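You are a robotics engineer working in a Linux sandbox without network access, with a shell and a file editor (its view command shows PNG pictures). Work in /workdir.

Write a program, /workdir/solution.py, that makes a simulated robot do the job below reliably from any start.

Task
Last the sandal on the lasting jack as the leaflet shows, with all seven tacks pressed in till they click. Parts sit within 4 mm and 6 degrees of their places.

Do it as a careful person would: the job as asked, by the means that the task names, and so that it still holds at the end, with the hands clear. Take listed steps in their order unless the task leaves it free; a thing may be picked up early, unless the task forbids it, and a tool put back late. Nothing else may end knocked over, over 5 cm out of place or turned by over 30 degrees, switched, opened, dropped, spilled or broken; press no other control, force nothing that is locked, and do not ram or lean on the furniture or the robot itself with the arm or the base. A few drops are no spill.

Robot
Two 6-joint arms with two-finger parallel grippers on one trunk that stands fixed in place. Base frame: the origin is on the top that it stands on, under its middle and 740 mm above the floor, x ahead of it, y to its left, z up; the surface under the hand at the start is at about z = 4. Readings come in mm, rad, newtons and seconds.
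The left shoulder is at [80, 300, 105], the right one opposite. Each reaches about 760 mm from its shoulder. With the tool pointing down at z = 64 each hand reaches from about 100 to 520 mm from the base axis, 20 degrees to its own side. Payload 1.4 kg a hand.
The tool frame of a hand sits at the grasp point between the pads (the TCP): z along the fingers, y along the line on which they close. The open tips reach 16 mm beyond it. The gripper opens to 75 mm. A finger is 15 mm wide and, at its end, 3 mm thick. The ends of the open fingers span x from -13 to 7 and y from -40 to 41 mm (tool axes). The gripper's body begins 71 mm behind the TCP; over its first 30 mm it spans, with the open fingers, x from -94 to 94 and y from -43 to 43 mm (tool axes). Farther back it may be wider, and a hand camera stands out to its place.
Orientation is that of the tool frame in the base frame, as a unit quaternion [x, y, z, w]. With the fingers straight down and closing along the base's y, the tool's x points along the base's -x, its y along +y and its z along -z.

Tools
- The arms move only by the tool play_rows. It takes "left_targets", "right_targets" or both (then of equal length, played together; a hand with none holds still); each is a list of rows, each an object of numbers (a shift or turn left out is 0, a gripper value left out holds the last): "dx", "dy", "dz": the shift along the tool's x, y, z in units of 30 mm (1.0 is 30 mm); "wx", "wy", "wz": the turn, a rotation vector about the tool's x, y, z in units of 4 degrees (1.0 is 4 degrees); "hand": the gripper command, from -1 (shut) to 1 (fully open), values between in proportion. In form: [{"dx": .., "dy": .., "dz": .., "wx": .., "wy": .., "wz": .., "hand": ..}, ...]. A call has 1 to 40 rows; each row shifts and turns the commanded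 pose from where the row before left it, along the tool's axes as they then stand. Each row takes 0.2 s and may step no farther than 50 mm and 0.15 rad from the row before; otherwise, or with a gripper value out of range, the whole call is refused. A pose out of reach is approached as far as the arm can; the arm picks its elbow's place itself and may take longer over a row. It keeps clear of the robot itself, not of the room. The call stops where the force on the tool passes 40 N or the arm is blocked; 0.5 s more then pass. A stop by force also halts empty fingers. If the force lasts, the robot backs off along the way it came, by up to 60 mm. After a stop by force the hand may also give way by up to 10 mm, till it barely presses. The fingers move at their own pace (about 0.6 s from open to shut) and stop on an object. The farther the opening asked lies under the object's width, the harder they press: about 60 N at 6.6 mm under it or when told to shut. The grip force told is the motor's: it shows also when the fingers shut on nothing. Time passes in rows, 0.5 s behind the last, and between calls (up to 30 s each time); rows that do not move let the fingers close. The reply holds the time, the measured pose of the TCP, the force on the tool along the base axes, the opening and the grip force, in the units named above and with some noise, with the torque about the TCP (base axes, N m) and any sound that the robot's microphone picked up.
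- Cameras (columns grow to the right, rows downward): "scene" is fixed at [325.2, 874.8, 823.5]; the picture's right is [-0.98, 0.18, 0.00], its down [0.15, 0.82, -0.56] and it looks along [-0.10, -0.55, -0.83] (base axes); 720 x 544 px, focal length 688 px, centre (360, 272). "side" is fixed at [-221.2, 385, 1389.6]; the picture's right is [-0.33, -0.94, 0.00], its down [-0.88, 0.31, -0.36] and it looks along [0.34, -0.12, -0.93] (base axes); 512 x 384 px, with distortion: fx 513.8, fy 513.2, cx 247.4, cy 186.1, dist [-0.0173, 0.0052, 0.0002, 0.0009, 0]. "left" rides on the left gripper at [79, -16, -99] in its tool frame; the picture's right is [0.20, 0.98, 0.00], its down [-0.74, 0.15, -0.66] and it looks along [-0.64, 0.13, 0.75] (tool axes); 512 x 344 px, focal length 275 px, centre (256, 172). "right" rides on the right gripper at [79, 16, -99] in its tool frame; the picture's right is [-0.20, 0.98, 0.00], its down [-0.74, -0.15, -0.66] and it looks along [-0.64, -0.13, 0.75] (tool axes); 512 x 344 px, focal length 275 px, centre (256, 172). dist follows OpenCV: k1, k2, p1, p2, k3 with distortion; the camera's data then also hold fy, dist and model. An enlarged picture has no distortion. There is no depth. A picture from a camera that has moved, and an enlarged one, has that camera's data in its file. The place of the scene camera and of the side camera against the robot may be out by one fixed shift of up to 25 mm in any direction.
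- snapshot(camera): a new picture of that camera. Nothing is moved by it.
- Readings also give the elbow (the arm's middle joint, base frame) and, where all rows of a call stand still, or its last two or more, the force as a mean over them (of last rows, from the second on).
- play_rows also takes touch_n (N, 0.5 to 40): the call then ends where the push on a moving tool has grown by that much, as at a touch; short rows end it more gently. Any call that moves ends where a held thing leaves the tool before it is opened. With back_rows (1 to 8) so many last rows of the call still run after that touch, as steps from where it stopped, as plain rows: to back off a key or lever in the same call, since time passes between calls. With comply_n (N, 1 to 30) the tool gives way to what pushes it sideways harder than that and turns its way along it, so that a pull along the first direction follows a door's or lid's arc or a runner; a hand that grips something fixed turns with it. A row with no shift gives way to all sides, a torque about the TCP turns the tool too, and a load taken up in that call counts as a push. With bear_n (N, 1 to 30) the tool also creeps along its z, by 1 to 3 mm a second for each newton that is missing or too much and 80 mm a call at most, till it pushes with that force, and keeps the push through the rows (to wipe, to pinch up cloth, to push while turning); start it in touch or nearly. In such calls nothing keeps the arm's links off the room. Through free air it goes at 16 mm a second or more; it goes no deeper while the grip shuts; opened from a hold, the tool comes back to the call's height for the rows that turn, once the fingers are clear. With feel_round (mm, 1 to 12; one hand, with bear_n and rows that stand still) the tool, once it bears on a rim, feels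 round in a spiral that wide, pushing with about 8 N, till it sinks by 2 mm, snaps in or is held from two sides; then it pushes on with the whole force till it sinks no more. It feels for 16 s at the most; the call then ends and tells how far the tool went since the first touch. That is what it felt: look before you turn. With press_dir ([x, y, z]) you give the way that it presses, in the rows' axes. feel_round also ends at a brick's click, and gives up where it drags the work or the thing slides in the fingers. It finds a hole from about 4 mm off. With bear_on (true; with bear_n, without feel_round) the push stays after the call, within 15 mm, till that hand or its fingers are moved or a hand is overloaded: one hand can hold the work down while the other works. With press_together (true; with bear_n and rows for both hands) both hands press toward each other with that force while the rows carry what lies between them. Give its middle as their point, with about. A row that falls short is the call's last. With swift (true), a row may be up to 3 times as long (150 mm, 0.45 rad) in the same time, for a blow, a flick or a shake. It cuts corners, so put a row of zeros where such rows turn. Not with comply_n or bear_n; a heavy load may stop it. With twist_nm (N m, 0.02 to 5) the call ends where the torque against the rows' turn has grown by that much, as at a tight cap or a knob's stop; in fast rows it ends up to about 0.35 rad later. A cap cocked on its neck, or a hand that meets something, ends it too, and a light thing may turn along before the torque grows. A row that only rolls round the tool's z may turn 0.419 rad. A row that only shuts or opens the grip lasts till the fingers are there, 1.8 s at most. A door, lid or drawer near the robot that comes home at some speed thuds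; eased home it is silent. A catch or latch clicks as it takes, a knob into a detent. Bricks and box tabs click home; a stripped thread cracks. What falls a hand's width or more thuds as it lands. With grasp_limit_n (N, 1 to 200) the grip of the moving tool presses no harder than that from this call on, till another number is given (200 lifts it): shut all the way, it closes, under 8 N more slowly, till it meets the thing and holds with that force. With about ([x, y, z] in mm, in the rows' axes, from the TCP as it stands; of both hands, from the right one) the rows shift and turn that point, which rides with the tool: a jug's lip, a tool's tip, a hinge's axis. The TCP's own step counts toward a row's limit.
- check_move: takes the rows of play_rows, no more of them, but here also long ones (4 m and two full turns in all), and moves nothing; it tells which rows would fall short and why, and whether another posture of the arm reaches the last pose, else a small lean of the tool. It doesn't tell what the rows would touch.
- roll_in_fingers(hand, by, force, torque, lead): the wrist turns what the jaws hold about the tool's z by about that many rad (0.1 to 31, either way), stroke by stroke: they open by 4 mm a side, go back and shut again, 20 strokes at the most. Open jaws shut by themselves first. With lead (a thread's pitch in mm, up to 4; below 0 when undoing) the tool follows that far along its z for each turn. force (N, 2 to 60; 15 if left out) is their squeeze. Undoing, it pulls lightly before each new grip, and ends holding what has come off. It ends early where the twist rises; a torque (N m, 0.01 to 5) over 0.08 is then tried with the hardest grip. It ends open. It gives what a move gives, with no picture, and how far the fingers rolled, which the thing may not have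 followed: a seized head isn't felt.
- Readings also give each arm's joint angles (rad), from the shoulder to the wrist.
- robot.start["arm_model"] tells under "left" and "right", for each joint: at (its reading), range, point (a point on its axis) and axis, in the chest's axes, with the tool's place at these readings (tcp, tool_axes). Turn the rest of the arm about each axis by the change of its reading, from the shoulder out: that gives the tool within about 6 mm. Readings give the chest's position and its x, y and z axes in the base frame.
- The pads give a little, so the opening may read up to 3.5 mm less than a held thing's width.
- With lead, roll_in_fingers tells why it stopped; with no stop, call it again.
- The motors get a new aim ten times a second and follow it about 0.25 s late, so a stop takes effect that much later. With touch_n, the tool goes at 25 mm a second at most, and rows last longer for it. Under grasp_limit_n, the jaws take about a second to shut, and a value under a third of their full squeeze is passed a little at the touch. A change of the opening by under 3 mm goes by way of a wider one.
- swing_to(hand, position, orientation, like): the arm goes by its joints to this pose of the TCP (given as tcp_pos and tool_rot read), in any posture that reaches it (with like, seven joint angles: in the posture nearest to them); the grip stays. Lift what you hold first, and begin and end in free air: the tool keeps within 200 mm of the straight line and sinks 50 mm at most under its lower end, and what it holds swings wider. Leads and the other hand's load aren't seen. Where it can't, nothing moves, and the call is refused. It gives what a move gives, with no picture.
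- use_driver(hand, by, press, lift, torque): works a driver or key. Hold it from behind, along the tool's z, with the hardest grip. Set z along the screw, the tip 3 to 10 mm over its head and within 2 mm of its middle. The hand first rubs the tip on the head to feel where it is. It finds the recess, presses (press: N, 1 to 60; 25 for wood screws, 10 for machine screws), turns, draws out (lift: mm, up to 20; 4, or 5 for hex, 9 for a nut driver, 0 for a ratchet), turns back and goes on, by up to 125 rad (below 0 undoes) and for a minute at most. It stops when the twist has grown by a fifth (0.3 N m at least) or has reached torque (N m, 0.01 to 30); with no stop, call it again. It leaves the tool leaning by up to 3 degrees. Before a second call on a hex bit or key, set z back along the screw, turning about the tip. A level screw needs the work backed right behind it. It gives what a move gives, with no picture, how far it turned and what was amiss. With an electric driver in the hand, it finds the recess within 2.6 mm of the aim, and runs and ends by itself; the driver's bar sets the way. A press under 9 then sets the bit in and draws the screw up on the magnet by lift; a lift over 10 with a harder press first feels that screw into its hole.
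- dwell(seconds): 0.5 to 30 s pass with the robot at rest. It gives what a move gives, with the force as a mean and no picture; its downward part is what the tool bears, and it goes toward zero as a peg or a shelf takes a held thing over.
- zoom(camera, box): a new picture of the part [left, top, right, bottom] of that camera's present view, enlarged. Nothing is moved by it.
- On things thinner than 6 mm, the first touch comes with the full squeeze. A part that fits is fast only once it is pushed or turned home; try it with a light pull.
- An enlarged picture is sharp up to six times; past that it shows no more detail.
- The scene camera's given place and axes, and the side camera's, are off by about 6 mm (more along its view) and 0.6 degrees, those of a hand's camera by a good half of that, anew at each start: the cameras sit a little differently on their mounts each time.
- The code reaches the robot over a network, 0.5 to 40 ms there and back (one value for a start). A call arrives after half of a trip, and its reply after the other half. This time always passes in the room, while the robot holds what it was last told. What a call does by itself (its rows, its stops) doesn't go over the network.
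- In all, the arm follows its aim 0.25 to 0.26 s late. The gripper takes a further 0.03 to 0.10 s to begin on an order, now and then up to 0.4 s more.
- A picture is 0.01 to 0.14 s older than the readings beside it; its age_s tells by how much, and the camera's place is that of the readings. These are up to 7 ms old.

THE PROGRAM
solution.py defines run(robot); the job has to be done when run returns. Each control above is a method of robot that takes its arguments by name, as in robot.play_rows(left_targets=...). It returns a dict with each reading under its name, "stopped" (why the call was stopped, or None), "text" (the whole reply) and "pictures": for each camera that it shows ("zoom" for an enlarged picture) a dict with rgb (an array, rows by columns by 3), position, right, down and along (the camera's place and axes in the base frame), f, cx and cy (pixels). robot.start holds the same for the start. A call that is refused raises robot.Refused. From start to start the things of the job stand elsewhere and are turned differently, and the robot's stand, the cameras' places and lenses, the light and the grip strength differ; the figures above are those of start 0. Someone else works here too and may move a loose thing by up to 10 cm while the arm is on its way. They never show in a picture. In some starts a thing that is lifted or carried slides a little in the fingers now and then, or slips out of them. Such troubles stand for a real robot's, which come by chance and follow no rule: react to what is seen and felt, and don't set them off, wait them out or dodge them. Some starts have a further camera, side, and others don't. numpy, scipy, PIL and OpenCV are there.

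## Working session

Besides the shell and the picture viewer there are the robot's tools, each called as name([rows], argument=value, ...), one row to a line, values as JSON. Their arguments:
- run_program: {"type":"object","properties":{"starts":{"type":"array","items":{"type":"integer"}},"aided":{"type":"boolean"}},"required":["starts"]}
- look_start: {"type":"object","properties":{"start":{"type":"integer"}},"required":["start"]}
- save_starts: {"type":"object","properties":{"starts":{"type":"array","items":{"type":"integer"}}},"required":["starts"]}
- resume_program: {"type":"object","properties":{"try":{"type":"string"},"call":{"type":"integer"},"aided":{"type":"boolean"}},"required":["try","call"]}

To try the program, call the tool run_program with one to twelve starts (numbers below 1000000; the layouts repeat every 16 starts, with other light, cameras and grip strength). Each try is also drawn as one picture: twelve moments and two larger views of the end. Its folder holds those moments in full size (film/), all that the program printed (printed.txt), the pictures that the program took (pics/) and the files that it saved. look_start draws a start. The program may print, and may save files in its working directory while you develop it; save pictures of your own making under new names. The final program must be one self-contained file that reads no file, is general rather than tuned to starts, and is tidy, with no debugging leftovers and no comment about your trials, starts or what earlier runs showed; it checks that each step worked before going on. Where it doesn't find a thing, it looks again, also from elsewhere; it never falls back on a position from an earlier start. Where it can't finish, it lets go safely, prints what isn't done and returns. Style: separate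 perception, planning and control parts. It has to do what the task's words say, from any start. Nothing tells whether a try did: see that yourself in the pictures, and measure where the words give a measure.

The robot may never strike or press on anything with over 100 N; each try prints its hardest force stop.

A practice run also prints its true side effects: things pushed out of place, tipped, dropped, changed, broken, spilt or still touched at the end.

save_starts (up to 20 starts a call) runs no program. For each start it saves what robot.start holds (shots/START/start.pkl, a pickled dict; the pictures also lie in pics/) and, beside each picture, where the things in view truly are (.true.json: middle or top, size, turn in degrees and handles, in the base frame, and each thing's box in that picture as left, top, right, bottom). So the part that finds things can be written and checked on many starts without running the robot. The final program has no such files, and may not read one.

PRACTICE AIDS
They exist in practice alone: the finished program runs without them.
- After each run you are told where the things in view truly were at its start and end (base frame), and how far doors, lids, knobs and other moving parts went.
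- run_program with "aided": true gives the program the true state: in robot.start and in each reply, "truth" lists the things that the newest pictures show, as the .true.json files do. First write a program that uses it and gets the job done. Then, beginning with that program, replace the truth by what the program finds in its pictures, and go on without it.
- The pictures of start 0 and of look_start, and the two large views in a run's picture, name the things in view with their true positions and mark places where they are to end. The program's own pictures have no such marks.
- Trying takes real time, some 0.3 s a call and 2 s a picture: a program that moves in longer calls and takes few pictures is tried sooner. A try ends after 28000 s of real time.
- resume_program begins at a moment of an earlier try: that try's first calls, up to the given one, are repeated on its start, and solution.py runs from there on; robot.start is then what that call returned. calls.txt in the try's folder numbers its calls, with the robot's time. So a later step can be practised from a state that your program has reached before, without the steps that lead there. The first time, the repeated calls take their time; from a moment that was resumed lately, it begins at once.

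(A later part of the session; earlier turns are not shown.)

```bash
cd /workdir && cat src/d2_transfer.py
```

```text
# ======================================================================
# Planning: which hand takes a thing how, and where it changes its hold
# ======================================================================

class Thing:
    def __init__(self, part, T):
        self.part, self.pose, self.placed = part, T, False

    @property
    def middle(self):
        return self.part.middle(self.pose)

    @property
    def lowest(self):
        return apply(self.pose, self.part.corners)[:, 2].min()

    @property
    def cloud(self):
        return apply(self.pose, self.part.cloud)

    @property
    def light(self):
        """Whether a finger may brush it."""
        return not self.placed and self.part is not LAST


class Scene:
    """What is known of the bench."""

    def __init__(self, arms):
        self.arms, self.jack, self.things = arms, None, []
        self.trunk = robot_shape(arms)
        self.robot = [(self.trunk.surface(9), 5.0)]

    def thing(self, part):
        return next((t for t in self.things if t.part is part), None)

    def assembly(self, without=()):
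        """The last with all that is on it, as one shape in the last's frame."""
        last = self.thing(LAST)
        return joined([t.part.mesh.moved(inv(last.pose) @ t.pose) for t in self.things if t.placed and t not in without])

    def base_for(self, thing):
        """The shape that a thing is put on, and its pose."""
        return (JACK, self.jack) if thing.part is LAST else (self.assembly([thing]), self.thing(LAST).pose)

    def move_assembly(self, T):
        change = T @ inv(self.thing(LAST).pose)
        for thing in self.things:
            if thing.placed:
                thing.pose = change @ thing.pose

    def missing(self, part):
        return (sum(map(len, HOLES.values())) if part is TACK else 1) - sum(t.part is part for t in self.things)

    def find(self, part, views, count, everywhere=False, rejected=()):
        """Fits for parts that are not yet known. Grey parts are told from grey furniture only when asked."""
        ignored = [(LEAFLET, self.jack)] + [(NEXT_TABLES, self.jack)] * (part is not LAST)
        if part in GREY_PARTS and not everywhere:
            ignored += [(JACK, self.jack), (self.trunk, pose())]
        return find_parts(part, views, self.jack, [(t.part, t.pose) for t in self.lying()], count, ignored, rejected)

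    def blockers(self, thing):
        """The posed shapes that may hide some of a thing."""
        near = [t for t in self.lying([thing]) if np.linalg.norm(t.middle - thing.middle) < t.part.radius + thing.part.radius + 20]
        return [(BENCH, self.jack)] + [(t.part.mesh, t.pose) for t in near]

    def footprints(self):
        furniture = [apply(self.jack, points) for points, _ in furniture_clouds()[:3]]
        return np.concatenate(furniture + [self.robot[0][0]] + [t.cloud for t in self.lying()])

    def lying(self, without=()):
        held = [arm.held for arm in self.arms]
        return [t for t in self.things if t not in without and t not in held]

    def hard_clouds(self, without=()):
        things = [(t.cloud, 0.4 if t.placed else 2.0) for t in self.lying(without) if not t.light]
        return self.robot + [(apply(self.jack, points), slack) for points, slack in furniture_clouds()] + things

    def soft_clouds(self, without=()):
        return [(t.cloud, 1.0) for t in self.lying(without) if t.light]

    def around(self, arm, without=()):
        """All that this arm must keep clear of on its way."""
        other = arm.partner
        clouds = arm_clouds(other, other.q, other.opening)
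        if other.held and other.held not in without:
            clouds.append((other.held.cloud, 1.0))
        if self.jack is None:
            unknown = box([0, 1], [-700, 700], [0, 500]).moved(pose([490, 0, 0], rot(Y * 30 * DEG)))
            return Obstacles(clouds + self.robot + [(unknown.surface(25), 10.0)], floor=100.0)
        return Obstacles(clouds + self.hard_clouds(without) + self.soft_clouds(without))


@functools.lru_cache(None)
def part_obstacles(part):
    return Obstacles([(part.cloud, 0.0)], floor=-1e4)


@functools.lru_cache(None)
def usable_grasps(part):
    """The grasps in which the closing fingers meet only what they are to hold, centred on it and with its true width."""
    grasps = []
    for grasp in part.grasps:
        x, y, z = apply(inv(grasp.pose), part.cloud).T
        rear, front, inner = (np.interp(-z, -FINGER_SECTIONS[:, 0], FINGER_SECTIONS[:, k]) for k in (1, 2, 3))
        between = (z < FINGERTIP) & (x > rear) & (x < front) & (np.abs(y) < grasp.width / 2 + 14)
        if between.any():
            low, high = (y + inner)[between].min(), (y - inner)[between].max()
            if high - low < min(grasp.width * 1.3 + 4, OPEN - 10):
                extra = min(abs(high - low - grasp.width) * 0.1, 0.6)
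                grasps.append(grasp._replace(pose=grasp.pose @ pose(Y * (low + high) / 2), width=high - low, cost=grasp.cost + extra))
    return grasps


def rough_costs(arm, poses, grasps, floor=0.0):
    """For each pose of a part and each grasp: a cost from the joints' ranges and the floor alone, or infinity."""
    tools = poses[..., None, :, :] @ np.array([g.pose for g in grasps])
    tips = tip_height(tools, np.array([g.width + 8 for g in grasps])) + [2.5 * g.touching for g in grasps]
    body = (tools[..., 2, :3] @ arm.balls[:, :3].T + tools[..., 2, 3:] - arm.balls[:, 3]).min(-1) - 3
    costs, free = np.full(tips.shape, np.inf), np.minimum(tips, body) > floor
    margin = arm.margin(arm.kin.inverse(tools[free]))
    costs[free] = np.where(margin > LEAST_MARGIN, 4 * np.maximum(0.3 - margin, 0), np.inf)
    return costs


Work = collections.namedtuple("Work", "arm grasp way direction opening cost")
Work.__doc__ = """How a hand works at a site.

The held part goes along the way (poses, from free air to where it rests); the empty hand comes in
along the direction, or leaves against it, with this opening.
"""
BACKINGS = np.array([0, 4, 9, 16, 28, 45.0])


class Site:
    """Where a part lies or is to go: the ways there, of which the least number of poses must be passed."""

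    def __init__(self, part, ways, hard, soft=None, least=None, spares=(24, 12), grasps=None):
        self.part, self.ways, self.hard, self.soft, self.spares = part, ways, hard, soft, spares
        self.least = least or len(ways[0])
        self.grasps = usable_grasps(part) if grasps is None else grasps
        self.known, self.rough = {}, {}

    def rough_costs(self, arm, grasps):
        ends = np.array([[way[0], way[self.least - 1]] for way in self.ways])
        return rough_costs(arm, ends, grasps, self.hard.floor).max(1)

    def bounds(self, arm):
        """For each of the grasps, the least that it can cost."""
        if arm not in self.rough:
            self.rough[arm] = self.rough_costs(arm, self.grasps)
        return self.rough[arm].min(0)

    def best(self, arm, k):
        if (arm, k) not in self.known:
            self.bounds(arm)
            self.known[arm, k] = self.work(arm, self.grasps[k], self.rough[arm][:, k])
        return self.known[arm, k]

    def all(self, arms):
        works = [self.best(arm, k) for arm in arms for k in np.flatnonzero(np.isfinite(self.bounds(arm)))]
        return sorted(filter(None, works), key=lambda work: work.cost + work.grasp.cost)

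    def work(self, arm, grasp, rough=None):
        """The cheapest way to work here with one grasp, or None."""
        rough = self.rough_costs(arm, [grasp])[:, 0] if rough is None else rough
        best = None
        for k in np.argsort(rough, kind="stable"):
            if rough[k] >= (best.cost - 0.3 if best else np.inf):
                break
            found = self.along(arm, grasp, self.ways[k], rough[k])
            best = found if found and (not best or found.cost < best.cost) else best
        return best

    def along(self, arm, grasp, way, cost):
        tools = shifted(way @ grasp.pose, -2.5 * grasp.touching * way[:, :3, :3] @ grasp.approach)
        q = arm.kin.inverse(tools)
        count = np.cumprod(arm.margin(q) > LEAST_MARGIN).sum()
        if count < self.least:
            return None
        count = np.cumprod(posture_room(arm, q[:count], grasp.width, self.hard) > 0).sum()
        for n in range(count, self.least - 1, -1):
            found = self.way_in(arm, grasp, way[n - 1], tools[n - 1])
            if found:
                short = 0.02 * np.linalg.norm(way[n - 1, :3, 3] - way[-1, :3, 3])
                return Work(arm, grasp, way[:n], found[1], found[2], cost + short + found[0])
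        return None

    def way_in(self, arm, grasp, T, tool):
        """The cost, direction and opening with which the empty hand best gets to the tool pose."""
        directions, best = [T[:3, :3] @ grasp.approach], None
        directions += [d for d in (tool[:3, 2], -Z) if np.dot(d, directions[0]) < 0.99 and np.dot(d, tool[:3, 2]) > 0.3]
        for (k, direction), spare in itertools.product(enumerate(directions), self.spares):
            opening = min(OPEN, grasp.width + spare)
            cost = 0.1 * k + 0.5 * (spare < self.spares[0])
            if best and best[0] <= cost:
                continue
            tools = shifted(tool, -BACKINGS[:, None] * direction)
            q = arm.kin.inverse(tools)
            if arm.margin(q).min() < LEAST_MARGIN:
                continue
            own = part_obstacles(self.part).hand_room(inv(T) @ tools, opening, arm.balls).min()
            room = posture_room(arm, q, opening, self.hard) if own > 0.8 else [-1]
            if min(room) < 0 or room[-1] < 5:
                continue
            cost += 0.3 * max(3.5 - own, 0) + 0.15 * max(3 - min(room), 0)
            if self.soft:
                brush = min(self.soft.hand_room(tools, opening, arm.balls).min(), self.soft.finger_room(tool, grasp.width))
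                cost += 0.3 * max(2.5 - brush, 0) + 4 * (brush < -0.5) + max(-brush, 0) * 0.5
            if not best or cost < best[0]:
                best = cost, direction, opening
        return best


def lifted(T, heights):
    return shifted(T, np.outer(heights, Z))


def pick_site(scene, thing, grasps=None):
    part, lowest = thing.part, thing.lowest
    floor = lowest if part.radius < 60 or lowest < 6 else 0.0
    hard, soft = ([(points[points[:, 2] > floor + 2.5], slack) for points, slack in clouds]
                  for clouds in (scene.hard_clouds([thing]), scene.soft_clouds([thing])))
    hard, soft = Obstacles(hard, floor - 0.01), Obstacles(soft, -1e4)
    ways = [lifted(thing.pose, (45, 25, 10, 0))]
    if not thing.placed and not (part is LAST and thing.pose[2, 2] > 0.98) and scrapes(part, lifted(thing.pose, np.arange(10, 55, 5)), hard):
        aside = [shifted(thing.pose, [70 * d + 40 * Z, 50 * d + 10 * Z, 20 * d + 6 * Z, 0 * Z]) for d in compass(12)]
        ways = [w for w in aside if not scrapes(part, [blend(a, b, s) for a, b in zip(w[:2], w[1:]) for s in (0, 0.3, 0.6, 1)], hard)] or ways
    return Site(part, [way @ turn for way in ways for turn in part.turns], hard, soft, grasps=grasps)


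def scrapes(part, poses, obstacles, room=-1.5):
    return obstacles.ball_room(carried(np.array(poses), part.cloud[::4]), 0.0).min() < room


def goal_site(scene, thing, place, grasps=None):
    """The ways onto the jack or the last for a thing whose place is given in the last's frame."""
    part = thing.part
    last = scene.jack @ LAST_ON_JACK if part is LAST else scene.thing(LAST).pose
    hard, least = Obstacles(scene.hard_clouds([thing])), None
    if part in (VAMP, BAND):
        stops, ways, least = np.array([250, 236, 222, 211, 204, 196]), [], 4
        hard = Obstacles([(points, slack + 1.4) for points, slack in scene.hard_clouds([thing])])
        for lift in (3, 6, 8):
            way = np.array([pose([x, 0, TAB_TOP + lift + np.interp(x, [210, 236], [0, 2.5])]) for x in stops])
            clear = part_obstacles(LAST).ball_room(carried(way, part.cloud[::3]), 0.0).min(1)
            ways.append(way[:max(np.cumprod(clear > 1.7).sum(), least)])
    elif part is HEEL:
        ways = [shifted(place, [(-32, 0, 9), (-18, 0, 5), (-6, 0, 3), (0, 0, 0)])]
    else:
        ways = [lifted(place, {LAST: (58, 41, 20, 0), INSOLE_PART: (36, 13, 5.2), SHANK_PART: (28, 10, 0), TACK: (34, 16.5, 5)}[part])]
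    spares = (22, 10) if part in (LAST, INSOLE_PART, HEEL) else (12, 7)
    return Site(part, [last @ way @ turn for way in ways for turn in part.turns], hard, None, least, spares, grasps)


def slide_sites(scene, thing, place):
    """Where a strap or the heel piece hangs on the last, and its way from there to its place."""
    part, last = thing.part, scene.thing(LAST).pose
    grasps = None if part is HEEL else tab_grasps(VAMP_RIMS if part is VAMP else BAND_RIMS, SHEET, touching=True)
    along = (inv(last) @ thing.pose)[0, 3] - place[0, 3]
    way = last @ shifted(place, np.outer([1, 0.5, 0], X * along))
    hard = Obstacles(scene.hard_clouds([thing]))
    return [Site(part, [poses], hard, None, least, (14, 8), grasps) for poses, least in ((thing.pose[None], 1), (way, 2))]


def plan_direct(arms, source, goal):
    """The cheapest grasp that works at both sites: (cost, the work at the source, the work at the goal), or None."""
    own = np.array([g.cost for g in source.grasps])
    bounds = np.array([source.bounds(arm) + goal.bounds(arm) + own + arm.parked * 0.2 for arm in arms])
    best = None
    for a, k in zip(*np.unravel_index(np.argsort(bounds, None), bounds.shape)):
        if bounds[a, k] >= (best[0] - 0.4 if best else np.inf):
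            break
        take = source.best(arms[a], k)
        put = take and goal.best(arms[a], k)
        if put and (not best or take.cost + put.cost + own[k] < best[0]):
            best = take.cost + put.cost + own[k], take, put
    return best


def free_spots(scene, thing, count=7):
    """Places on the bench with room for the thing and for fingers around it, and a cost for each."""
    mounted = apply(scene.jack @ LAST_ON_JACK, LAST.sketch)
    points = np.concatenate([p for p, _ in scene.hard_clouds([thing]) + scene.soft_clouds([thing])] + [mounted])
    tree = cKDTree(points[points[:, 2] < 150][::2, :2], balanced_tree=False)
    grid = apply(scene.jack, [(x, y, 0) for x in range(-280, 340, 12) for y in range(-230, 250, 12)]) * [1, 1, 0]
    room = tree.query(grid[:, :2])[0]
    spare = np.minimum(room, thing.part.radius + 55) - 0.8 * thing.part.radius
    edge = -np.abs(apply(inv(scene.jack), grid)[:, 0] - 20).clip(min=250) + 250
    score, spots = spare + edge - np.linalg.norm(grid - [260, 0, 0], axis=1) * 0.04 - 200 * (grid[:, 0] < 110), []
    while len(spots) < count and score.max() > -10:
        k = score.argmax()
        if spare[k] > 8:
            spots.append((grid[k], max(50 - spare[k], 0) * 0.03))
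        score[np.linalg.norm(grid - grid[k], axis=1) < 70] = -np.inf
    return spots


def costs_of(works, poses):
    """For each pose of the part and each work's arm and grasp: a rough cost, with what the work itself costs."""
    costs = np.zeros((len(poses), len(works)))
    for arm in {work.arm for work in works}:
        own = [k for k, work in enumerate(works) if work.arm is arm]
        costs[:, own] = rough_costs(arm, poses, [works[k].grasp for k in own], -0.01)
    return costs + [work.cost + work.grasp.cost for work in works]


def plan_relay(scene, thing, holds, finals):
    """Where to lay the thing down for a new hold: (cost, the first hold, the work of laying it down), or None.

    With no final holds given, any free place will do.
    """
    part, spots = thing.part, free_spots(scene, thing)
    rests = part.rests[:1] if part in (LAST, TACK) else part.rests[:3]
    choices = [(pose(spot, rot(Z * yaw * DEG)) @ rest, cost) for spot, cost in spots for rest in rests for yaw in range(0, 360, 20)]
    if not choices:
        return None
    poses, extra = np.array([c[0] for c in choices]), np.array([c[1] for c in choices])
    first, second = costs_of(holds, poses), costs_of(finals, poses) if finals else np.zeros((len(poses), 1))
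    total = first.min(1) + second.min(1) + extra
    hard, soft = Obstacles(scene.hard_clouds([thing]), -0.01), Obstacles(scene.soft_clouds([thing]), -1e4)
    best = None

    def cheapest(site, works, costs):
        for k in np.argsort(costs)[:4]:
            found = np.isfinite(costs[k]) and site.work(works[k].arm, works[k].grasp)
            if found:
                return works[k].cost + works[k].grasp.cost + found.cost, works[k], found
        return None

    for n in np.argsort(total)[:70]:
        if total[n] >= (best[0] - 0.8 if best else np.inf):
            break
        if part.radius > 60 and any(scrapes(part, lifted(poses[n], [4]), near, 3.5) for near in (hard, soft)):
            continue
        site = Site(part, [lifted(poses[n], (45, 25, 10, 0))], hard, soft)
        again = cheapest(site, finals, second[n]) if finals else (0,)
        down = again and cheapest(site, holds, first[n])
        if down and (not best or down[0] + again[0] + extra[n] < best[0]):
            best = down[0] + again[0] + extra[n], down[1], down[2]
    return best


def handover_site(scene, part, T, giver, q, grasp, fixed):
    clouds = arm_clouds(giver, q, grasp.width + 12)
    return Site(part, [T[None]], Obstacles(fixed + clouds), spares=(22, 12))


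def plan_handover(scene, thing, holds, finals):
    """Where to hold the thing up for the other hand: (cost, the first hold, the thing's pose), or None."""
    part, rng = thing.part, np.random.default_rng(scene.arms[0].stand)
    turns = Rotation.random(1500, random_state=rng).as_matrix()
    middles = rng.uniform([250, -70, 210], [400, 70, 330], (len(turns), 3))
    poses = np.array([pose(middle - R @ part.centre, R) for middle, R in zip(middles, turns)])
    first, second = costs_of(holds, poses), costs_of(finals, poses)
    pairs = []
    for a, b in itertools.product(range(len(holds)), range(len(finals))):
        costs = first[:, a] + second[:, b]
        if holds[a].arm is not finals[b].arm and np.isfinite(costs.min()):
            pairs.append((costs.min(), a, b, costs))

    @functools.lru_cache(None)
    def giving(a):
        return Obstacles(hand_clouds(holds[a].arm, holds[a].grasp.pose, holds[a].grasp.width + 12), -1e4)

    fixed = scene.hard_clouds([thing])
    around = Obstacles(fixed + scene.soft_clouds([thing]))
    for _, a, b, costs in sorted(pairs, key=lambda pair: pair[0])[:600]:
        hold, final = holds[a], finals[b]
        if giving(a).hand_room(final.grasp.pose[None], final.grasp.width + 12, final.arm.balls)[0] < 2:
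            continue
        for n in np.argsort(costs)[:3]:
            tool = poses[n] @ hold.grasp.pose
            q = hold.arm.kin.inverse(np.array([tool, shifted(tool, -40 * tool[:3, 2])]))
            if not np.isfinite(costs[n]) or hold.arm.margin(q).min() < LEAST_MARGIN:
                continue
            if posture_room(hold.arm, q, hold.grasp.width, around, apply(inv(hold.grasp.pose), part.sketch)).min() < 15:
                continue
            if handover_site(scene, part, poses[n], hold.arm, q[0], hold.grasp, fixed).work(final.arm, final.grasp):
                return costs[n], hold, poses[n]
    return None


def thinned(works, count=36):
    """The cheapest works, and an even choice of the others."""
    return works if len(works) <= count else works[:8] + works[8::math.ceil((len(works) - 8) / (count - 8))]


def plan_change_of_hold(scene, thing, holds, goal):
    """How to get from one of the holds to one that works at the goal: (cost, hold, work of laying down or pose to hold up)."""
    holds, finals = thinned(holds), thinned(goal.all(scene.arms))
    if not holds or not finals:
        return None
    relay = plan_relay(scene, thing, holds, finals)
    if relay and relay[0] < 7 or thing.part in (TACK, SHANK_PART):
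        return relay
    handover = plan_handover(scene, thing, holds, finals)
    return handover if handover and (not relay or handover[0] + 3 < relay[0]) else relay


def plan_pick(scene, thing, goal):
    """How best to take up a thing that is to go to the goal, be it with a change of hold on the way."""
    source = pick_site(scene, thing)
    direct = plan_direct(scene.arms, source, goal)
    if direct and direct[0] < 5:
        return direct[1]
    holds = source.all(scene.arms)
    change = plan_change_of_hold(scene, thing, holds, goal)
    if direct and (not change or direct[0] < change[0] + 3):
        return direct[1]
    return change[1] if change else next(iter(holds), None)


def sightlines(arm, middle, outward, distance, rng):
    """The postures in which the camera looks past the fingers at a place, from these directions and distances."""
    def frames(z, y):
        x = unit(np.cross(y, z))
        return np.stack([x, np.cross(z, x), z], -1)

    aim = unit(np.c_[rng.uniform([-0.3, -0.36], [0.3, -0.28], (len(outward), 2)), np.ones(len(outward))])
    cameras = shifted(np.eye(4), middle + outward * distance[:, None])
    cameras[:, :3, :3] = frames(-outward, rng.normal(size=outward.shape)) @ np.swapaxes(frames(aim, Y), 1, 2)
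    return arm.kin.inverse(cameras @ inv(arm.calibration.mount()))


def plan_view(scene, arms, middle, radius, earlier=()):
    """An arm and a posture from which its camera sees a place well, and from another side than in earlier views."""
    rng, count, choices = np.random.default_rng(sum(arm.stand for arm in arms)), 1500, []
    sight = Obstacles([(points[np.linalg.norm(points - middle, axis=1) > radius + 6], 0) for points, _ in scene.hard_clouds()], -1e4)
    for arm in arms:
        outward = unit(rng.normal(size=(count, 3)) * [0.55, 0.55, 0] + Z)
        distance = 170 + 1.4 * radius + rng.uniform(0, 150, count)
        q = sightlines(arm, middle, outward, distance, rng)
        cost = joint_span(q, arm.q) / 500 + distance / 200 + 3 * (1 - outward[:, 2]) + arm.parked * 0.7
        for view in earlier:
            cost += 4 * np.maximum(0.6 - np.linalg.norm(outward - unit(view.pose[:3, 3] - middle), axis=1), 0)
        good = np.flatnonzero(arm.margin(q) > 0.12)
        good = good[np.argsort(cost[good])[:120]]
        rays = middle + outward[good, None] * np.arange(10, 170, 7)[:, None]
        cost[good] += 3 * (sight.ball_room(rays, 0.0).min(1) < min(radius / 2 + 4, 15))
        choices += [(cost[k], arm, q[k]) for k in good]
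    around = Obstacles(scene.hard_clouds() + scene.soft_clouds())
    for _, arm, q in sorted(choices, key=lambda choice: choice[0]):
        if posture_room(arm, q[None], OPEN, around)[0] > 14:
            return arm, q
    return None


def watch_posts(scene, arm, middle, postures, load):
    """Postures, each with a cost, from which an arm can watch a place while the other one works in these postures."""
    rng, count, worker = np.random.default_rng(arm.stand), 6000, arm.partner
    outward = unit(np.c_[rng.normal(size=(count, 2)), 0.1 + np.abs(rng.normal(size=count))])
    distance = rng.uniform(230, 430, count)
    q = sightlines(arm, middle, outward, distance, rng)
    cost = joint_span(q, arm.q) / 900 + distance / 400
    good = np.flatnonzero(arm.margin(q) > 0.12)
    rays = middle + outward[good, None] * distance[good, None, None] * np.linspace(0.1, 1, 16)[:, None]
    apart = np.linalg.norm(rays[:, :, None] - link_balls(worker, postures[0])[0], axis=3) - LINK_RADII
    good = good[apart.min((1, 2), initial=AMPLE) > 15]
    busy = [(points, slack + 20) for posture in postures for points, slack in arm_clouds(worker, posture, worker.opening)]
    busy += [(carried(worker.kin.forward(postures), load).reshape(-1, 3), 25.0)]
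    obstacles, chosen = Obstacles(scene.hard_clouds() + scene.soft_clouds() + busy), []
    for k in good[np.argsort(cost[good])]:
        if len(chosen) < 20 and (outward[chosen] @ outward[k] < 0.965).all() and posture_room(arm, q[k][None], OPEN, obstacles)[0] > 14:
            chosen.append(k)
    return [(q[k], cost[k]) for k in chosen]


def insight(view, shapes, focus, blockers):
    """How much a view tells of where two posed shapes lie against each other near the focus (3 by 3, 1 / mm^2)."""
    scatter = 0.2 ** 2 * np.eye(2)
    for mesh, T in shapes:
        outline = Outline(mesh, T, view, shapes + blockers, 1.5)
        away = cKDTree(focus).query(apply(T, outline.points))[0]
        weights = 1.5 * outline.depth / view.f / (1 + (away / 25) ** 2) * 250 / np.maximum(outline.depth, 150)
        scatter += np.linalg.inv((outline.normals.T * weights) @ outline.normals + 1e-3 * np.eye(2))
    sight = unit(focus.mean(0) - view.pose[:3, 3])
    across = view.pose[:3, :2] - np.outer(sight, sight @ view.pose[:3, :2])
    return across @ np.linalg.inv(scatter) @ across.T


def plan_watch(scene, arm, base, focus, tools, along):
    """One or two postures from which an arm measures what the other one holds against a posed shape.

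    The holder goes through these tool poses, and is watched from the last posture at the second of them.
    Errors along one direction matter less.
    """
    worker, mesh = arm.partner, arm.partner.held.part.mesh
    postures = worker.kin.inverse(tools)
    posts = watch_posts(scene, arm, focus.mean(0), postures, apply(worker.in_hand, worker.held.part.sketch))
    posts += [(arm.q, -0.5)] * (not arm.parked)

    def told(view, k):
        hand = worker.hand._replace(tool=tools[k])
        view.hand, view.beside = (hand, None) if view.hand.name == worker.name else (view.hand, hand)
        return insight(view, [base, (mesh, tools[k] @ worker.in_hand)], focus, [(LEAFLET, scene.jack)])

    def error(information):
        return math.sqrt(np.trace((np.eye(3) - 0.75 * np.outer(along, along)) @ np.linalg.inv(information)))

    own = [told(worker.viewpoint(postures[k]), k) for k in (0, 1)]
    seen = [[told(arm.viewpoint(q), k) for k in (0, 1)] for q, _ in posts]

    def cost(order):
        first, then = own[0] + sum(seen[k][0] for k in order), own[1] + seen[order[-1]][1]
        return error(first + then + np.eye(3) / 16) + 0.3 * error(then + np.eye(3)) + sum(0.03 * (1 + posts[k][1]) for k in order)

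    orders = [order for count in (1, 2) for order in itertools.permutations(range(len(posts)), count)]
    best = min(orders, key=cost, default=())
    say("  watch", len(posts), round(cost(best), 2), [(base[1][:3, :3].T @ unit(arm.viewpoint(posts[k][0]).pose[:3, 3] - focus.mean(0))).round(1).tolist() for k in best], "own", round(error(own[1] + np.eye(3)), 2))  #D
    return [posts[k][0] for k in best]
```

```bash
cd /workdir && cat src/f_look.py src/b2_grasps.py exp/m4.py devwrap.py build.py
```

```text
# ======================================================================
# Control: moving the arms about, and looking for things
# ======================================================================

SURVEY = {"left": [(0.22, -0.25, 1.81, 1.37, 1.15, 0.24), (0.47, -0.21, 1.64, 1.14, 0.95, 1.48), (0.49, 0.06, 1.76, 0.82, 1.03, 1.55),
                   (0.69, 0.43, 1.12, 1.17, 0.94, 1.37), (0.82, 0.06, 1.45, 1.41, 1.42, 1.76), (0.91, 0.01, 1.64, 1.12, 2.12, -1.0),
                   (0.89, -0.52, 2.07, 1.07, 2.08, -1.6), (1.01, 0.09, 1.66, 1.33, 2.24, -1.75)],
          "right": [(0.55, 0.39, 1.16, 1.36, 1.0, 0.4), (0.56, -0.44, 1.81, 1.34, 1.18, 0.81), (0.27, -0.41, 2.15, 0.96, 0.96, 1.76),
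                    (0.18, 0.01, 1.53, 1.36, 0.84, 1.66), (0.79, 0.53, 1.02, 1.45, 0.97, 1.18), (1.02, -0.07, 1.84, 1.42, 2.29, -0.94),
                    (0.97, 0.3, 1.35, 0.98, 2.23, -1.72), (1.03, -0.41, 1.74, 1.31, 2.1, -1.69)]}


class Lookout:
    """Moves the arms through free air and keeps the scene up to date."""

    def __init__(self, robot):
        self.robot = robot
        self.arms = [Arm(robot, "left"), Arm(robot, "right")]
        self.arms[0].partner, self.arms[1].partner = self.arms[::-1]
        self.scene = Scene(self.arms)
        self.views = []     # the pictures of the bench taken since anything on it was last moved

    def go(self, arm, q, opening=None):
        other = arm.partner
        if not other.parked and not other.held and q is not Arm.PARK:
            self.park(other)
        if arm.margin(q) < 0:
            raise Trouble(f"the {arm.name} arm cannot reach that far")
        load = apply(arm.in_hand, arm.held.part.sketch) if arm.held else None
        route = plan_route(arm, q, max(arm.opening, opening or 0), self.scene.around(arm), load)
        if route is None:
            raise Trouble(f"the {arm.name} arm finds no free route")
        arm.travel(route, opening)

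    def reach(self, arm, tool, opening=None):
        self.go(arm, arm.kin.inverse(tool), opening)

    def park(self, arm):
        self.go(arm, Arm.PARK)
        arm.parked = True

    def survey(self):
        """Calibrates the arms on the bench, finds the jack, and levels the base frame by it."""
        for arm in self.arms:
            arm.travel([arm.q - [0, 0.27, 0, 0, 0, 0]])
        for turn in (0, 0.25, -0.25):
            for arm in self.arms:
                for q in SURVEY[arm.name]:
                    self.go(arm, np.array(q) + [turn, 0, 0, 0, 0, 0])
                    self.views.append(arm.look())
                arm.learn_camera([view for view in self.views if view.calibration is arm.calibration])
            support = calibrate(self.views)
            jack = find_jack(self.views)
            say("calibration", support, "jack", jack.merit, jack.pose[:3, 3])  #D
            if np.median(support) > 40 and jack.merit > 0.5:
                break
        else:
            raise Trouble("the lasting jack is not to be seen")
        self.scene.jack = pose(jack.pose[:3, 3] * [1, 1, 0], rot(Z * math.atan2(jack.pose[1, 0], jack.pose[0, 0])))
        for arm in self.arms:
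            arm.level(self.scene.jack @ inv(jack.pose))
        for view in self.views:
            view.update()

    def peek(self, middle, radius, earlier=(), zoom=False):
        """A picture of a place from a free hand, from another side than the earlier ones."""
        plan = plan_view(self.scene, [arm for arm in self.arms if not arm.held], middle, radius, earlier)
        if plan is None:
            return []
        self.go(*plan, OPEN)
        self.views.append(plan[0].look(middle[None] if zoom else None, 1.5 * radius + 12))
        return self.views[-1:]

    def cover(self, hunting=False, visited=None, most=8):
        """Takes pictures of the parts of the bench that the present ones show least."""
        visited = [] if visited is None else visited
        for _ in range(most):
            place, lack = blind_spot(self.views, self.scene.jack, self.scene.footprints(), visited, hunting)
            say("  blind spot", place.round(), round(lack, 2))  #D
            if lack < 0.3 and not hunting:
                break
            self.peek(place, 70, best_views(self.views, place, 30, 2))
            visited.append(place)

    def examine(self, part, middle, expected=(), without=()):
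        """The best fit of a part near a place, from close pictures of two sides."""
        views = self.peek(middle, part.radius, zoom=True)
        views += self.peek(middle, part.radius, views, zoom=True)
        blockers = [(BENCH, self.scene.jack)] + [(t.part.mesh, t.pose) for t in self.scene.lying(without) if t.part is not TACK]
        fit = Search(part, middle, views, [(LEAFLET, self.scene.jack)], blockers).best(expected)
        say("  examined", part.name, middle.round(), part.middle(fit.pose).round(), round(fit.support, 2), round(fit.merit, 2))  #D
        return fit

    def take_stock(self, part, count, rejected, everywhere=False):
        """Adds to the scene what the present pictures show of a kind of part; doubtful ones get a closer look."""
        for fit in self.scene.find(part, self.views, count, everywhere, rejected):
            middle = part.middle(fit.pose)
            if 0.42 < fit.merit < SURE:
                fit = self.examine(part, middle, [fit.pose])
            twin = any(t.part is part and np.linalg.norm(t.middle - part.middle(fit.pose)) < 9 for t in self.scene.lying())
            if fit.merit > 0.68 and not twin:
                self.scene.things.append(Thing(part, fit.pose))
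            else:
                rejected.append(middle)

    def find_missing(self, needed, rounds=6):
        """Looks for all that is not in the scene, till at least the needed kind of part is at hand."""
        rejected, visited = collections.defaultdict(list), []
        self.cover(most=12)
        for attempt in range(rounds):
            for part in (LAST, INSOLE_PART, HEEL, BAND, VAMP, SHANK_PART, TACK):
                if self.scene.missing(part) > 0:
                    self.take_stock(part, self.scene.missing(part), rejected[part], attempt % 3 == 2)
            at_hand = any(t.part is needed and not t.placed for t in self.scene.things)
            if at_hand and (attempt >= 2 or not any(self.scene.missing(part) > 0 for part in PARTS)):
                return
            self.cover(True, visited, 2)
        raise Trouble(f"no {needed.name} is to be seen")


# ======================================================================
# How each part can be held, how it can lie, and the way to its place
# ======================================================================

Grasp = collections.namedtuple("Grasp", "pose width approach touching cost")
TILTS = (-45, -30, -15, 0, 15, 30, 45)


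def grasps_across(centre, closing, approach, width, reach, tilts=TILTS, cost=0.0, touching=False):
    """Grasps about one line of closing: the fingertips pass the centre by the reach, along the approach.

    Touching grasps are those whose fingertips come down on what the part lies on.
    """
    closing = unit(closing)
    approach = unit(approach - closing * np.dot(approach, closing))
    grasps = []
    for tilt, side in itertools.product(tilts, (1, -1)):
        R = frame_zy(centre, rot(closing * tilt * DEG) @ approach, side * closing)[:3, :3]
        middle = R @ [0.5, 0, min(10, FINGERTIP - reach / 2)]
        ahead = ((FINGER_CORNERS[:16] * [1, 0, 1] @ R.T - middle) @ approach).max()
        origin = np.array(centre) - middle + approach * (reach - ahead)
        grasps.append(Grasp(pose(origin, R), width, approach, touching, cost + 0.4 * (tilt / 45) ** 2))
    return grasps


def last_grasps():
    grasps = []
    for x, cost in ((74, 0), (62, 0.2), (86, 0.4), (48, 0.8)):
        grasps += grasps_across((x, 0, 0), Y, -Z, 51.6, 26, (-60,) + TILTS + (60,), cost)
    for (x, depth, cost), side in itertools.product(((136, 42, 2), (146, 38, 2.5), (160, 33, 3.5)), (-1, 1)):
        grasps += grasps_across((x, 0, -depth / 2), Z, side * Y, depth, 5, cost=cost)
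    return grasps


def insole_grasps():
    grasps = grasps_across((86, 0, 0), Y, -Z, 52.2, INSOLE, cost=2.0, touching=True)
    for x, cost in ((86, 0), (74, 0.4), (56, 1.0)):
        grasps += grasps_across((x, 0, 0), Y, -Z, 52.2, 6, cost=cost)
    return grasps


def shank_grasps():
    return [g for x, cost in ((0, 0), (-12, 0.3), (12, 0.3), (-24, 1), (24, 1))
            for g in grasps_across((x, 0, 0), Y, -Z, 16, SHANK, (-40, -25, 0, 25, 40), cost, touching=True)]


def tab_grasps(rims, reach, touching=False):
    """Grasps from above, across one tab from rim to rim."""
    width, middle = rims[1, 0, 0] - rims[0, 0, 0], rims[0, 0, 1] + 8
    return [g for side in (-1, 1) for g in grasps_across((0, side * middle, 0), X, -Z, width, reach, touching=touching)]


def strap_grasps(rims):
    width, grasps = rims[1, 0, 0] - rims[0, 0, 0], tab_grasps(rims, 6)
    for k in range(len(rims[0]) - 1):
        ends = rims[:, k:k + 2].mean(1)
        inward = unit(np.cross(rims[:, k + 1].mean(0) - rims[:, k].mean(0), ends[1] - ends[0]))
        inward *= np.sign(np.dot(inward, rims.mean((0, 1)) - ends[0]))
        tab = k in (0, len(rims[0]) - 2)
        if tab or k in (2, 4, 6, 8, 10):
            for near, far in (ends, ends[::-1]):
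                grasps += grasps_across(near + inward * SHEET / 2, inward, far - near, SHEET, 11,
                                        (-55, -30, 0, 30, 55), 0.0 if tab or k == 6 else 0.4)
        if k in (2, 6, 10):
            grasps += grasps_across(ends.mean(0), X, inward, width, 8, (-30, 0, 30), 0.5)
    return grasps


def heel_grasps():
    sides = (((0, 0, 0), -Z, 15, 0), ((-9, 0, 0), -Z, 15, 0.2), ((-2, 0, -28.7), Z, 15, 0), ((0, 0, -12), X, 10, 0.5))
    return [g for centre, approach, reach, cost in sides for g in grasps_across(centre, Y, approach, 58, reach, cost=cost)]


def tack_grasps():
    """The more level the tool is while the tack stands upright, the softer it presses."""
    from_side = grasps_across((0, 0, 8), Y, -X, 12, 4.2, (-50, -42, -34, -20, 0, 20, 34, 42, 50))
    from_side = [g._replace(cost=1.6 * (1 - abs(g.pose[2, 2]) / 0.77)) for g in from_side]
    return from_side + grasps_across((0, 0, 0), Y, Z, 12, 9.5, (-45, 0, 45), 0.5)


def pushing_grasps():
    """The shut fingers just above the middle of a tack's head."""
    tilts = (-50, -35, -18, 0, 18, 35, 50)
    return [g._replace(pose=shifted(g.pose, -X * lowest_spot(g.pose)[0])) for g in grasps_across((0, 0, TACK_HEAD), Y, -Z, 0, -3, tilts)]


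def lowest_spot(tool):
    """The middle of the fingertips' lowest part."""
    corners = apply(tool, FINGER_CORNERS[:12] * [1, 0, 1])
    return corners[corners[:, 2] < corners[:, 2].min() + 1].mean(0)


class Part:
    """A kind of part. Its rests are the poses in which it lies still with its middle over the origin."""

    def __init__(self, name, mesh, grasps, downs, turns=1):
        self.name, self.mesh, self.grasps = name, mesh, grasps
        self.turns = [pose(rotation=rot(Z * 2 * math.pi * k / turns)) for k in range(turns)]
        self.centre = (mesh.points.min(0) + mesh.points.max(0)) / 2
        self.radius = np.linalg.norm(mesh.points - self.centre, axis=1).max()
        self.hull = ConvexHull(mesh.points)
        self.corners = mesh.points[self.hull.vertices]
        self.rests = [self.resting(down) for down in downs]

    def resting(self, down):
        faces = self.hull.equations[:, :3]
        down = faces[np.argmax(faces @ unit(down))]
        T = inv(frame_zy(self.centre, -down, Y if abs(down[1]) < 0.7 else Z))
        return shifted(T, -Z * apply(T, self.corners)[:, 2].min())

    def middle(self, T):
        return apply(T, self.centre)

    def cloud(self):
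        return self.mesh.surface(np.clip(self.radius / 30, 1.6, 3.0))

    def tinted(self):
        """Some points of the surface that have the part's colour."""
        points = self.cloud[self.cloud[:, 2] > 0.5] if self.name == "tack" else self.cloud
        return points[np.random.default_rng(0).permutation(len(points))[:90]]

    def sketch(self):
        """Few points that stand for the part while it is carried."""
        return self.mesh.surface(np.clip(self.radius / 5, 5, 16))


LAST = Part("last", last_shape(), last_grasps(), [(0.384, 0, -0.923), (-0.085, 0.969, -0.231), (-0.085, -0.969, -0.231), Z])
INSOLE_PART = Part("insole", insole_shape(), insole_grasps(), [-Z])
SHANK_PART = Part("shank", shank_shape(), shank_grasps(), [-Z], turns=2)
VAMP = Part("vamp strap", strap_shape(VAMP_RIMS, 27), strap_grasps(VAMP_RIMS), [(0.417, 0, -0.909), X, -X, Z])
BAND = Part("toe band", strap_shape(BAND_RIMS, 24), strap_grasps(BAND_RIMS), [(0.234, 0, -0.972), X, -X, Z])
HEEL = Part("heel piece", heel_shape(), heel_grasps(), [-Z, Z])
TACK = Part("tack", tack_shape(), tack_grasps(), [-X, Z], turns=16)
JACK_PART = Part("jack", JACK, [], [-Z])
PARTS, SLIDING = [LAST, INSOLE_PART, SHANK_PART, VAMP, BAND, HEEL, TACK], (VAMP, BAND, HEEL)

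PLACES = {LAST: pose(), INSOLE_PART: pose([0, 0, INSOLE]), SHANK_PART: pose([86, 0, INSOLE + SHANK]),
          VAMP: pose([140, 0, TAB_TOP]), BAND: pose([185, 0, TAB_TOP]), HEEL: pose([34, 0, TAB_TOP])}
def main(job):
    if not job.scene.things:
        job.survey(); job.find_missing(LAST); report(job); checkpoint(job,'found')
    T=job.scene.thing
    if not T(LAST).placed: job.mount_last(); checkpoint(job,'last on')
    for p in (INSOLE_PART,SHANK_PART):
        if not T(p).placed: job.mount_sheet(p); checkpoint(job,p.name+' on')
    n=0
    for p in SLIDING:
        if not T(p).placed: job.mount_strap(p); checkpoint(job,p.name+' on')
        for h in HOLES[p.name]:
            n+=1
            if sum(t.placed for t in job.scene.things if t.part is TACK)<n: job.drive_tack(h); checkpoint(job,'tack on')
            if n==STOP: return
STOP=2

# ---------------- development wrapper ----------------
import pickle, time, os, sys, json, traceback
np.set_printoptions(suppress=True, precision=2, linewidth=200)
_LOG = open('log.txt', 'w'); _T0 = time.time(); _STATE = dict(calls=0, sim=0.0, views=[], n=0)
def say(*a):
    print('%4d %4.0fs cpu%3.0f|' % (_STATE['calls'], _STATE['sim'], time.process_time()), *a, file=_LOG, flush=True)
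class _Proxy:
    def __init__(s, robot): s.r = robot; s.start = robot.start; s.Refused = robot.Refused
    def __getattr__(s, name):
        def call(**kw):
            _STATE['calls'] += 1
            r = getattr(s.r, name)(**kw); _STATE['sim'] = r.get('time', _STATE['sim']); _STATE['reply'] = r
            if r.get('truth'): _STATE['truth'] = r['truth']
            odd = [l for l in r['text'].split('\n') if not l.startswith(('time', 'left', 'right', 'chest'))] if name == 'play_rows' else []
            if odd: say('TEXT', odd)
            return r
        return call
def keep_view(arm, v):
    v.call = _STATE['calls']; v.truth = _STATE.get('truth')
    rec = dict(call=v.call, arm=arm.name, f=v.f, centre=v.centre, told=v.told, heading=v.heading, opening=v.hand.opening, stand=v.stand, bstand=v.beside and v.beside.stand, beside=v.beside and (v.beside.name, v.beside.tool, v.beside.opening, (arm.partner.held.part.name, arm.partner.in_hand) if arm.partner.held else None), truth=v.truth,
               load=(arm.held.part.name, arm.in_hand) if arm.held else None, png=cv2.imencode('.jpg', v.rgb, [1, 97, cv2.IMWRITE_JPEG_SAMPLING_FACTOR, 0x111111])[1].tobytes())
    with open('views.pkl', 'ab') as f: pickle.dump(rec, f)
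def keep_servo(d):
    with open('servo.pkl', 'ab') as f: pickle.dump(dict(d, call=_STATE['calls']), f)
def draw(tag, v, items):
    im = (255 * (v.rgb / 255.) ** 0.8).astype(np.uint8); cols = [(255, 0, 255), (0, 255, 255), (255, 255, 0), (255, 128, 0)]
    for k, (m, T) in enumerate(items):
        for p in np.round(Outline(m, T, v, spacing=4).pixels).astype(int): im[p[1], p[0]] = cols[k % 4]
    os.makedirs('o', exist_ok=True); _STATE['n'] += 1
    cv2.imwrite('o/%04d_%s.jpg' % (v.call, tag.replace(' ', '_')), im[..., ::-1], [1, 92])
def dpose(A, B):
    D = inv(A) @ B
    return '%s %s' % (np.round(D[:3, 3], 1), np.round(rotvec(D) / DEG, 1))
def checkpoint(job, tag):
    S = dict(tag=tag, calls=_STATE['calls'], jack=job.scene.jack, model=job.robot.start['arm_model'], chest=job.robot.start['chest position'],
             things=[(t.part.name, {k: v for k, v in vars(t).items() if k != 'part'}) for t in job.scene.things],
             job={k: v for k, v in vars(job).items() if k not in ('robot', 'arms', 'scene', 'views')}, arms=[])
    for a in job.arms:
        d = {k: v for k, v in vars(a).items() if k not in ('robot', 'kin', 'calibration', 'held', 'lens', 'partner')}
        d['grasp'] = a.grasp and tuple(a.grasp)
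        d.update(hue=a.calibration.bench_hue, klevel=a.kin.level, values=a.calibration.values, told_mount=a.calibration.told_mount, held=job.scene.things.index(a.held) if a.held else None,
                 lens={k: v for k, v in a.lens.items() if k != 'rgb'})
        S['arms'].append(d)
    os.makedirs('ck', exist_ok=True); pickle.dump(S, open('ck/%04d.pkl' % _STATE['calls'], 'wb')); say('CHECKPOINT', tag)
def restore(robot, S):
    robot.start = dict(robot.start, arm_model=S['model'], pictures={a['name']: dict(a['lens'], rgb=np.zeros((344, 512, 3), np.uint8)) for a in S['arms']})
    robot.start['chest position'] = S['chest']
    for a in S['arms']:
        robot.start.update({a['name'] + '_tcp_pos': a['reading'][:3, 3], a['name'] + '_tool_rot': Rotation.from_matrix(a['reading'][:3, :3]).as_quat(), a['name'] + '_opening': a['opening'], a['name'] + '_ft_force': a['force']})
    job = Job(robot); job.scene.jack = S['jack']; vars(job).update(S['job'])
    for name, d in S['things']:
        t = Thing(next(p for p in PARTS if p.name == name), d['pose']); vars(t).update(d); job.scene.things.append(t)
    for a, d in zip(job.arms, S['arms']):
        d = dict(d); a.calibration.bench_hue = d.pop('hue', None); a.kin.level = d.pop('klevel', np.eye(4)); a.calibration.values = d.pop('values'); a.calibration.told_mount = d.pop('told_mount'); h = d.pop('held'); d.pop('lens')
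        d['grasp'] = d.get('grasp') and Grasp(*d['grasp'])
        vars(a).update(d); a.held = None if h is None else job.scene.things[h]
    _STATE['calls'] = S['calls']
    return job
def run(robot):
    robot = _Proxy(robot); _STATE['truth'] = _STATE['truth0'] = robot.start.get('truth')
    job = restore(robot, pickle.load(open(RESUME, 'rb'))) if RESUME else Job(robot)
    try:
        main(job)
    except BaseException:
        say(traceback.format_exc()); print(traceback.format_exc()[-600:])
    checkpoint(job, 'end'); say('real', time.time() - _T0)

def report(job):
    for t in job.scene.things: say('   THING', t.part.name, t.middle.round(), 'tilt', round(math.degrees(math.acos(np.clip(t.pose[2, 2], -1, 1)))), 'placed' * t.placed)
"""python build.py [final] [main=file] [resume=path]"""
import sys,glob,re
A=dict(a.split('=') if '=' in a else (a,1) for a in sys.argv[1:])
src=''.join(open(f).read() for f in sorted(glob.glob('/workdir/src/*.py')))
if 'final' in A:
    src=''.join(l for l in src.splitlines(True) if not l.rstrip().endswith('#D'))
else:
    src+=open('/workdir/devwrap.py').read()+'\nRESUME=%r\n'%A.get('resume')+(open(A['main']).read() if 'main' in A else 'def main(job): job.do()\n')
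compile(src,'solution.py','exec'); open('/workdir/solution.py','w').write(src); print(len(src.splitlines()),'lines')
```

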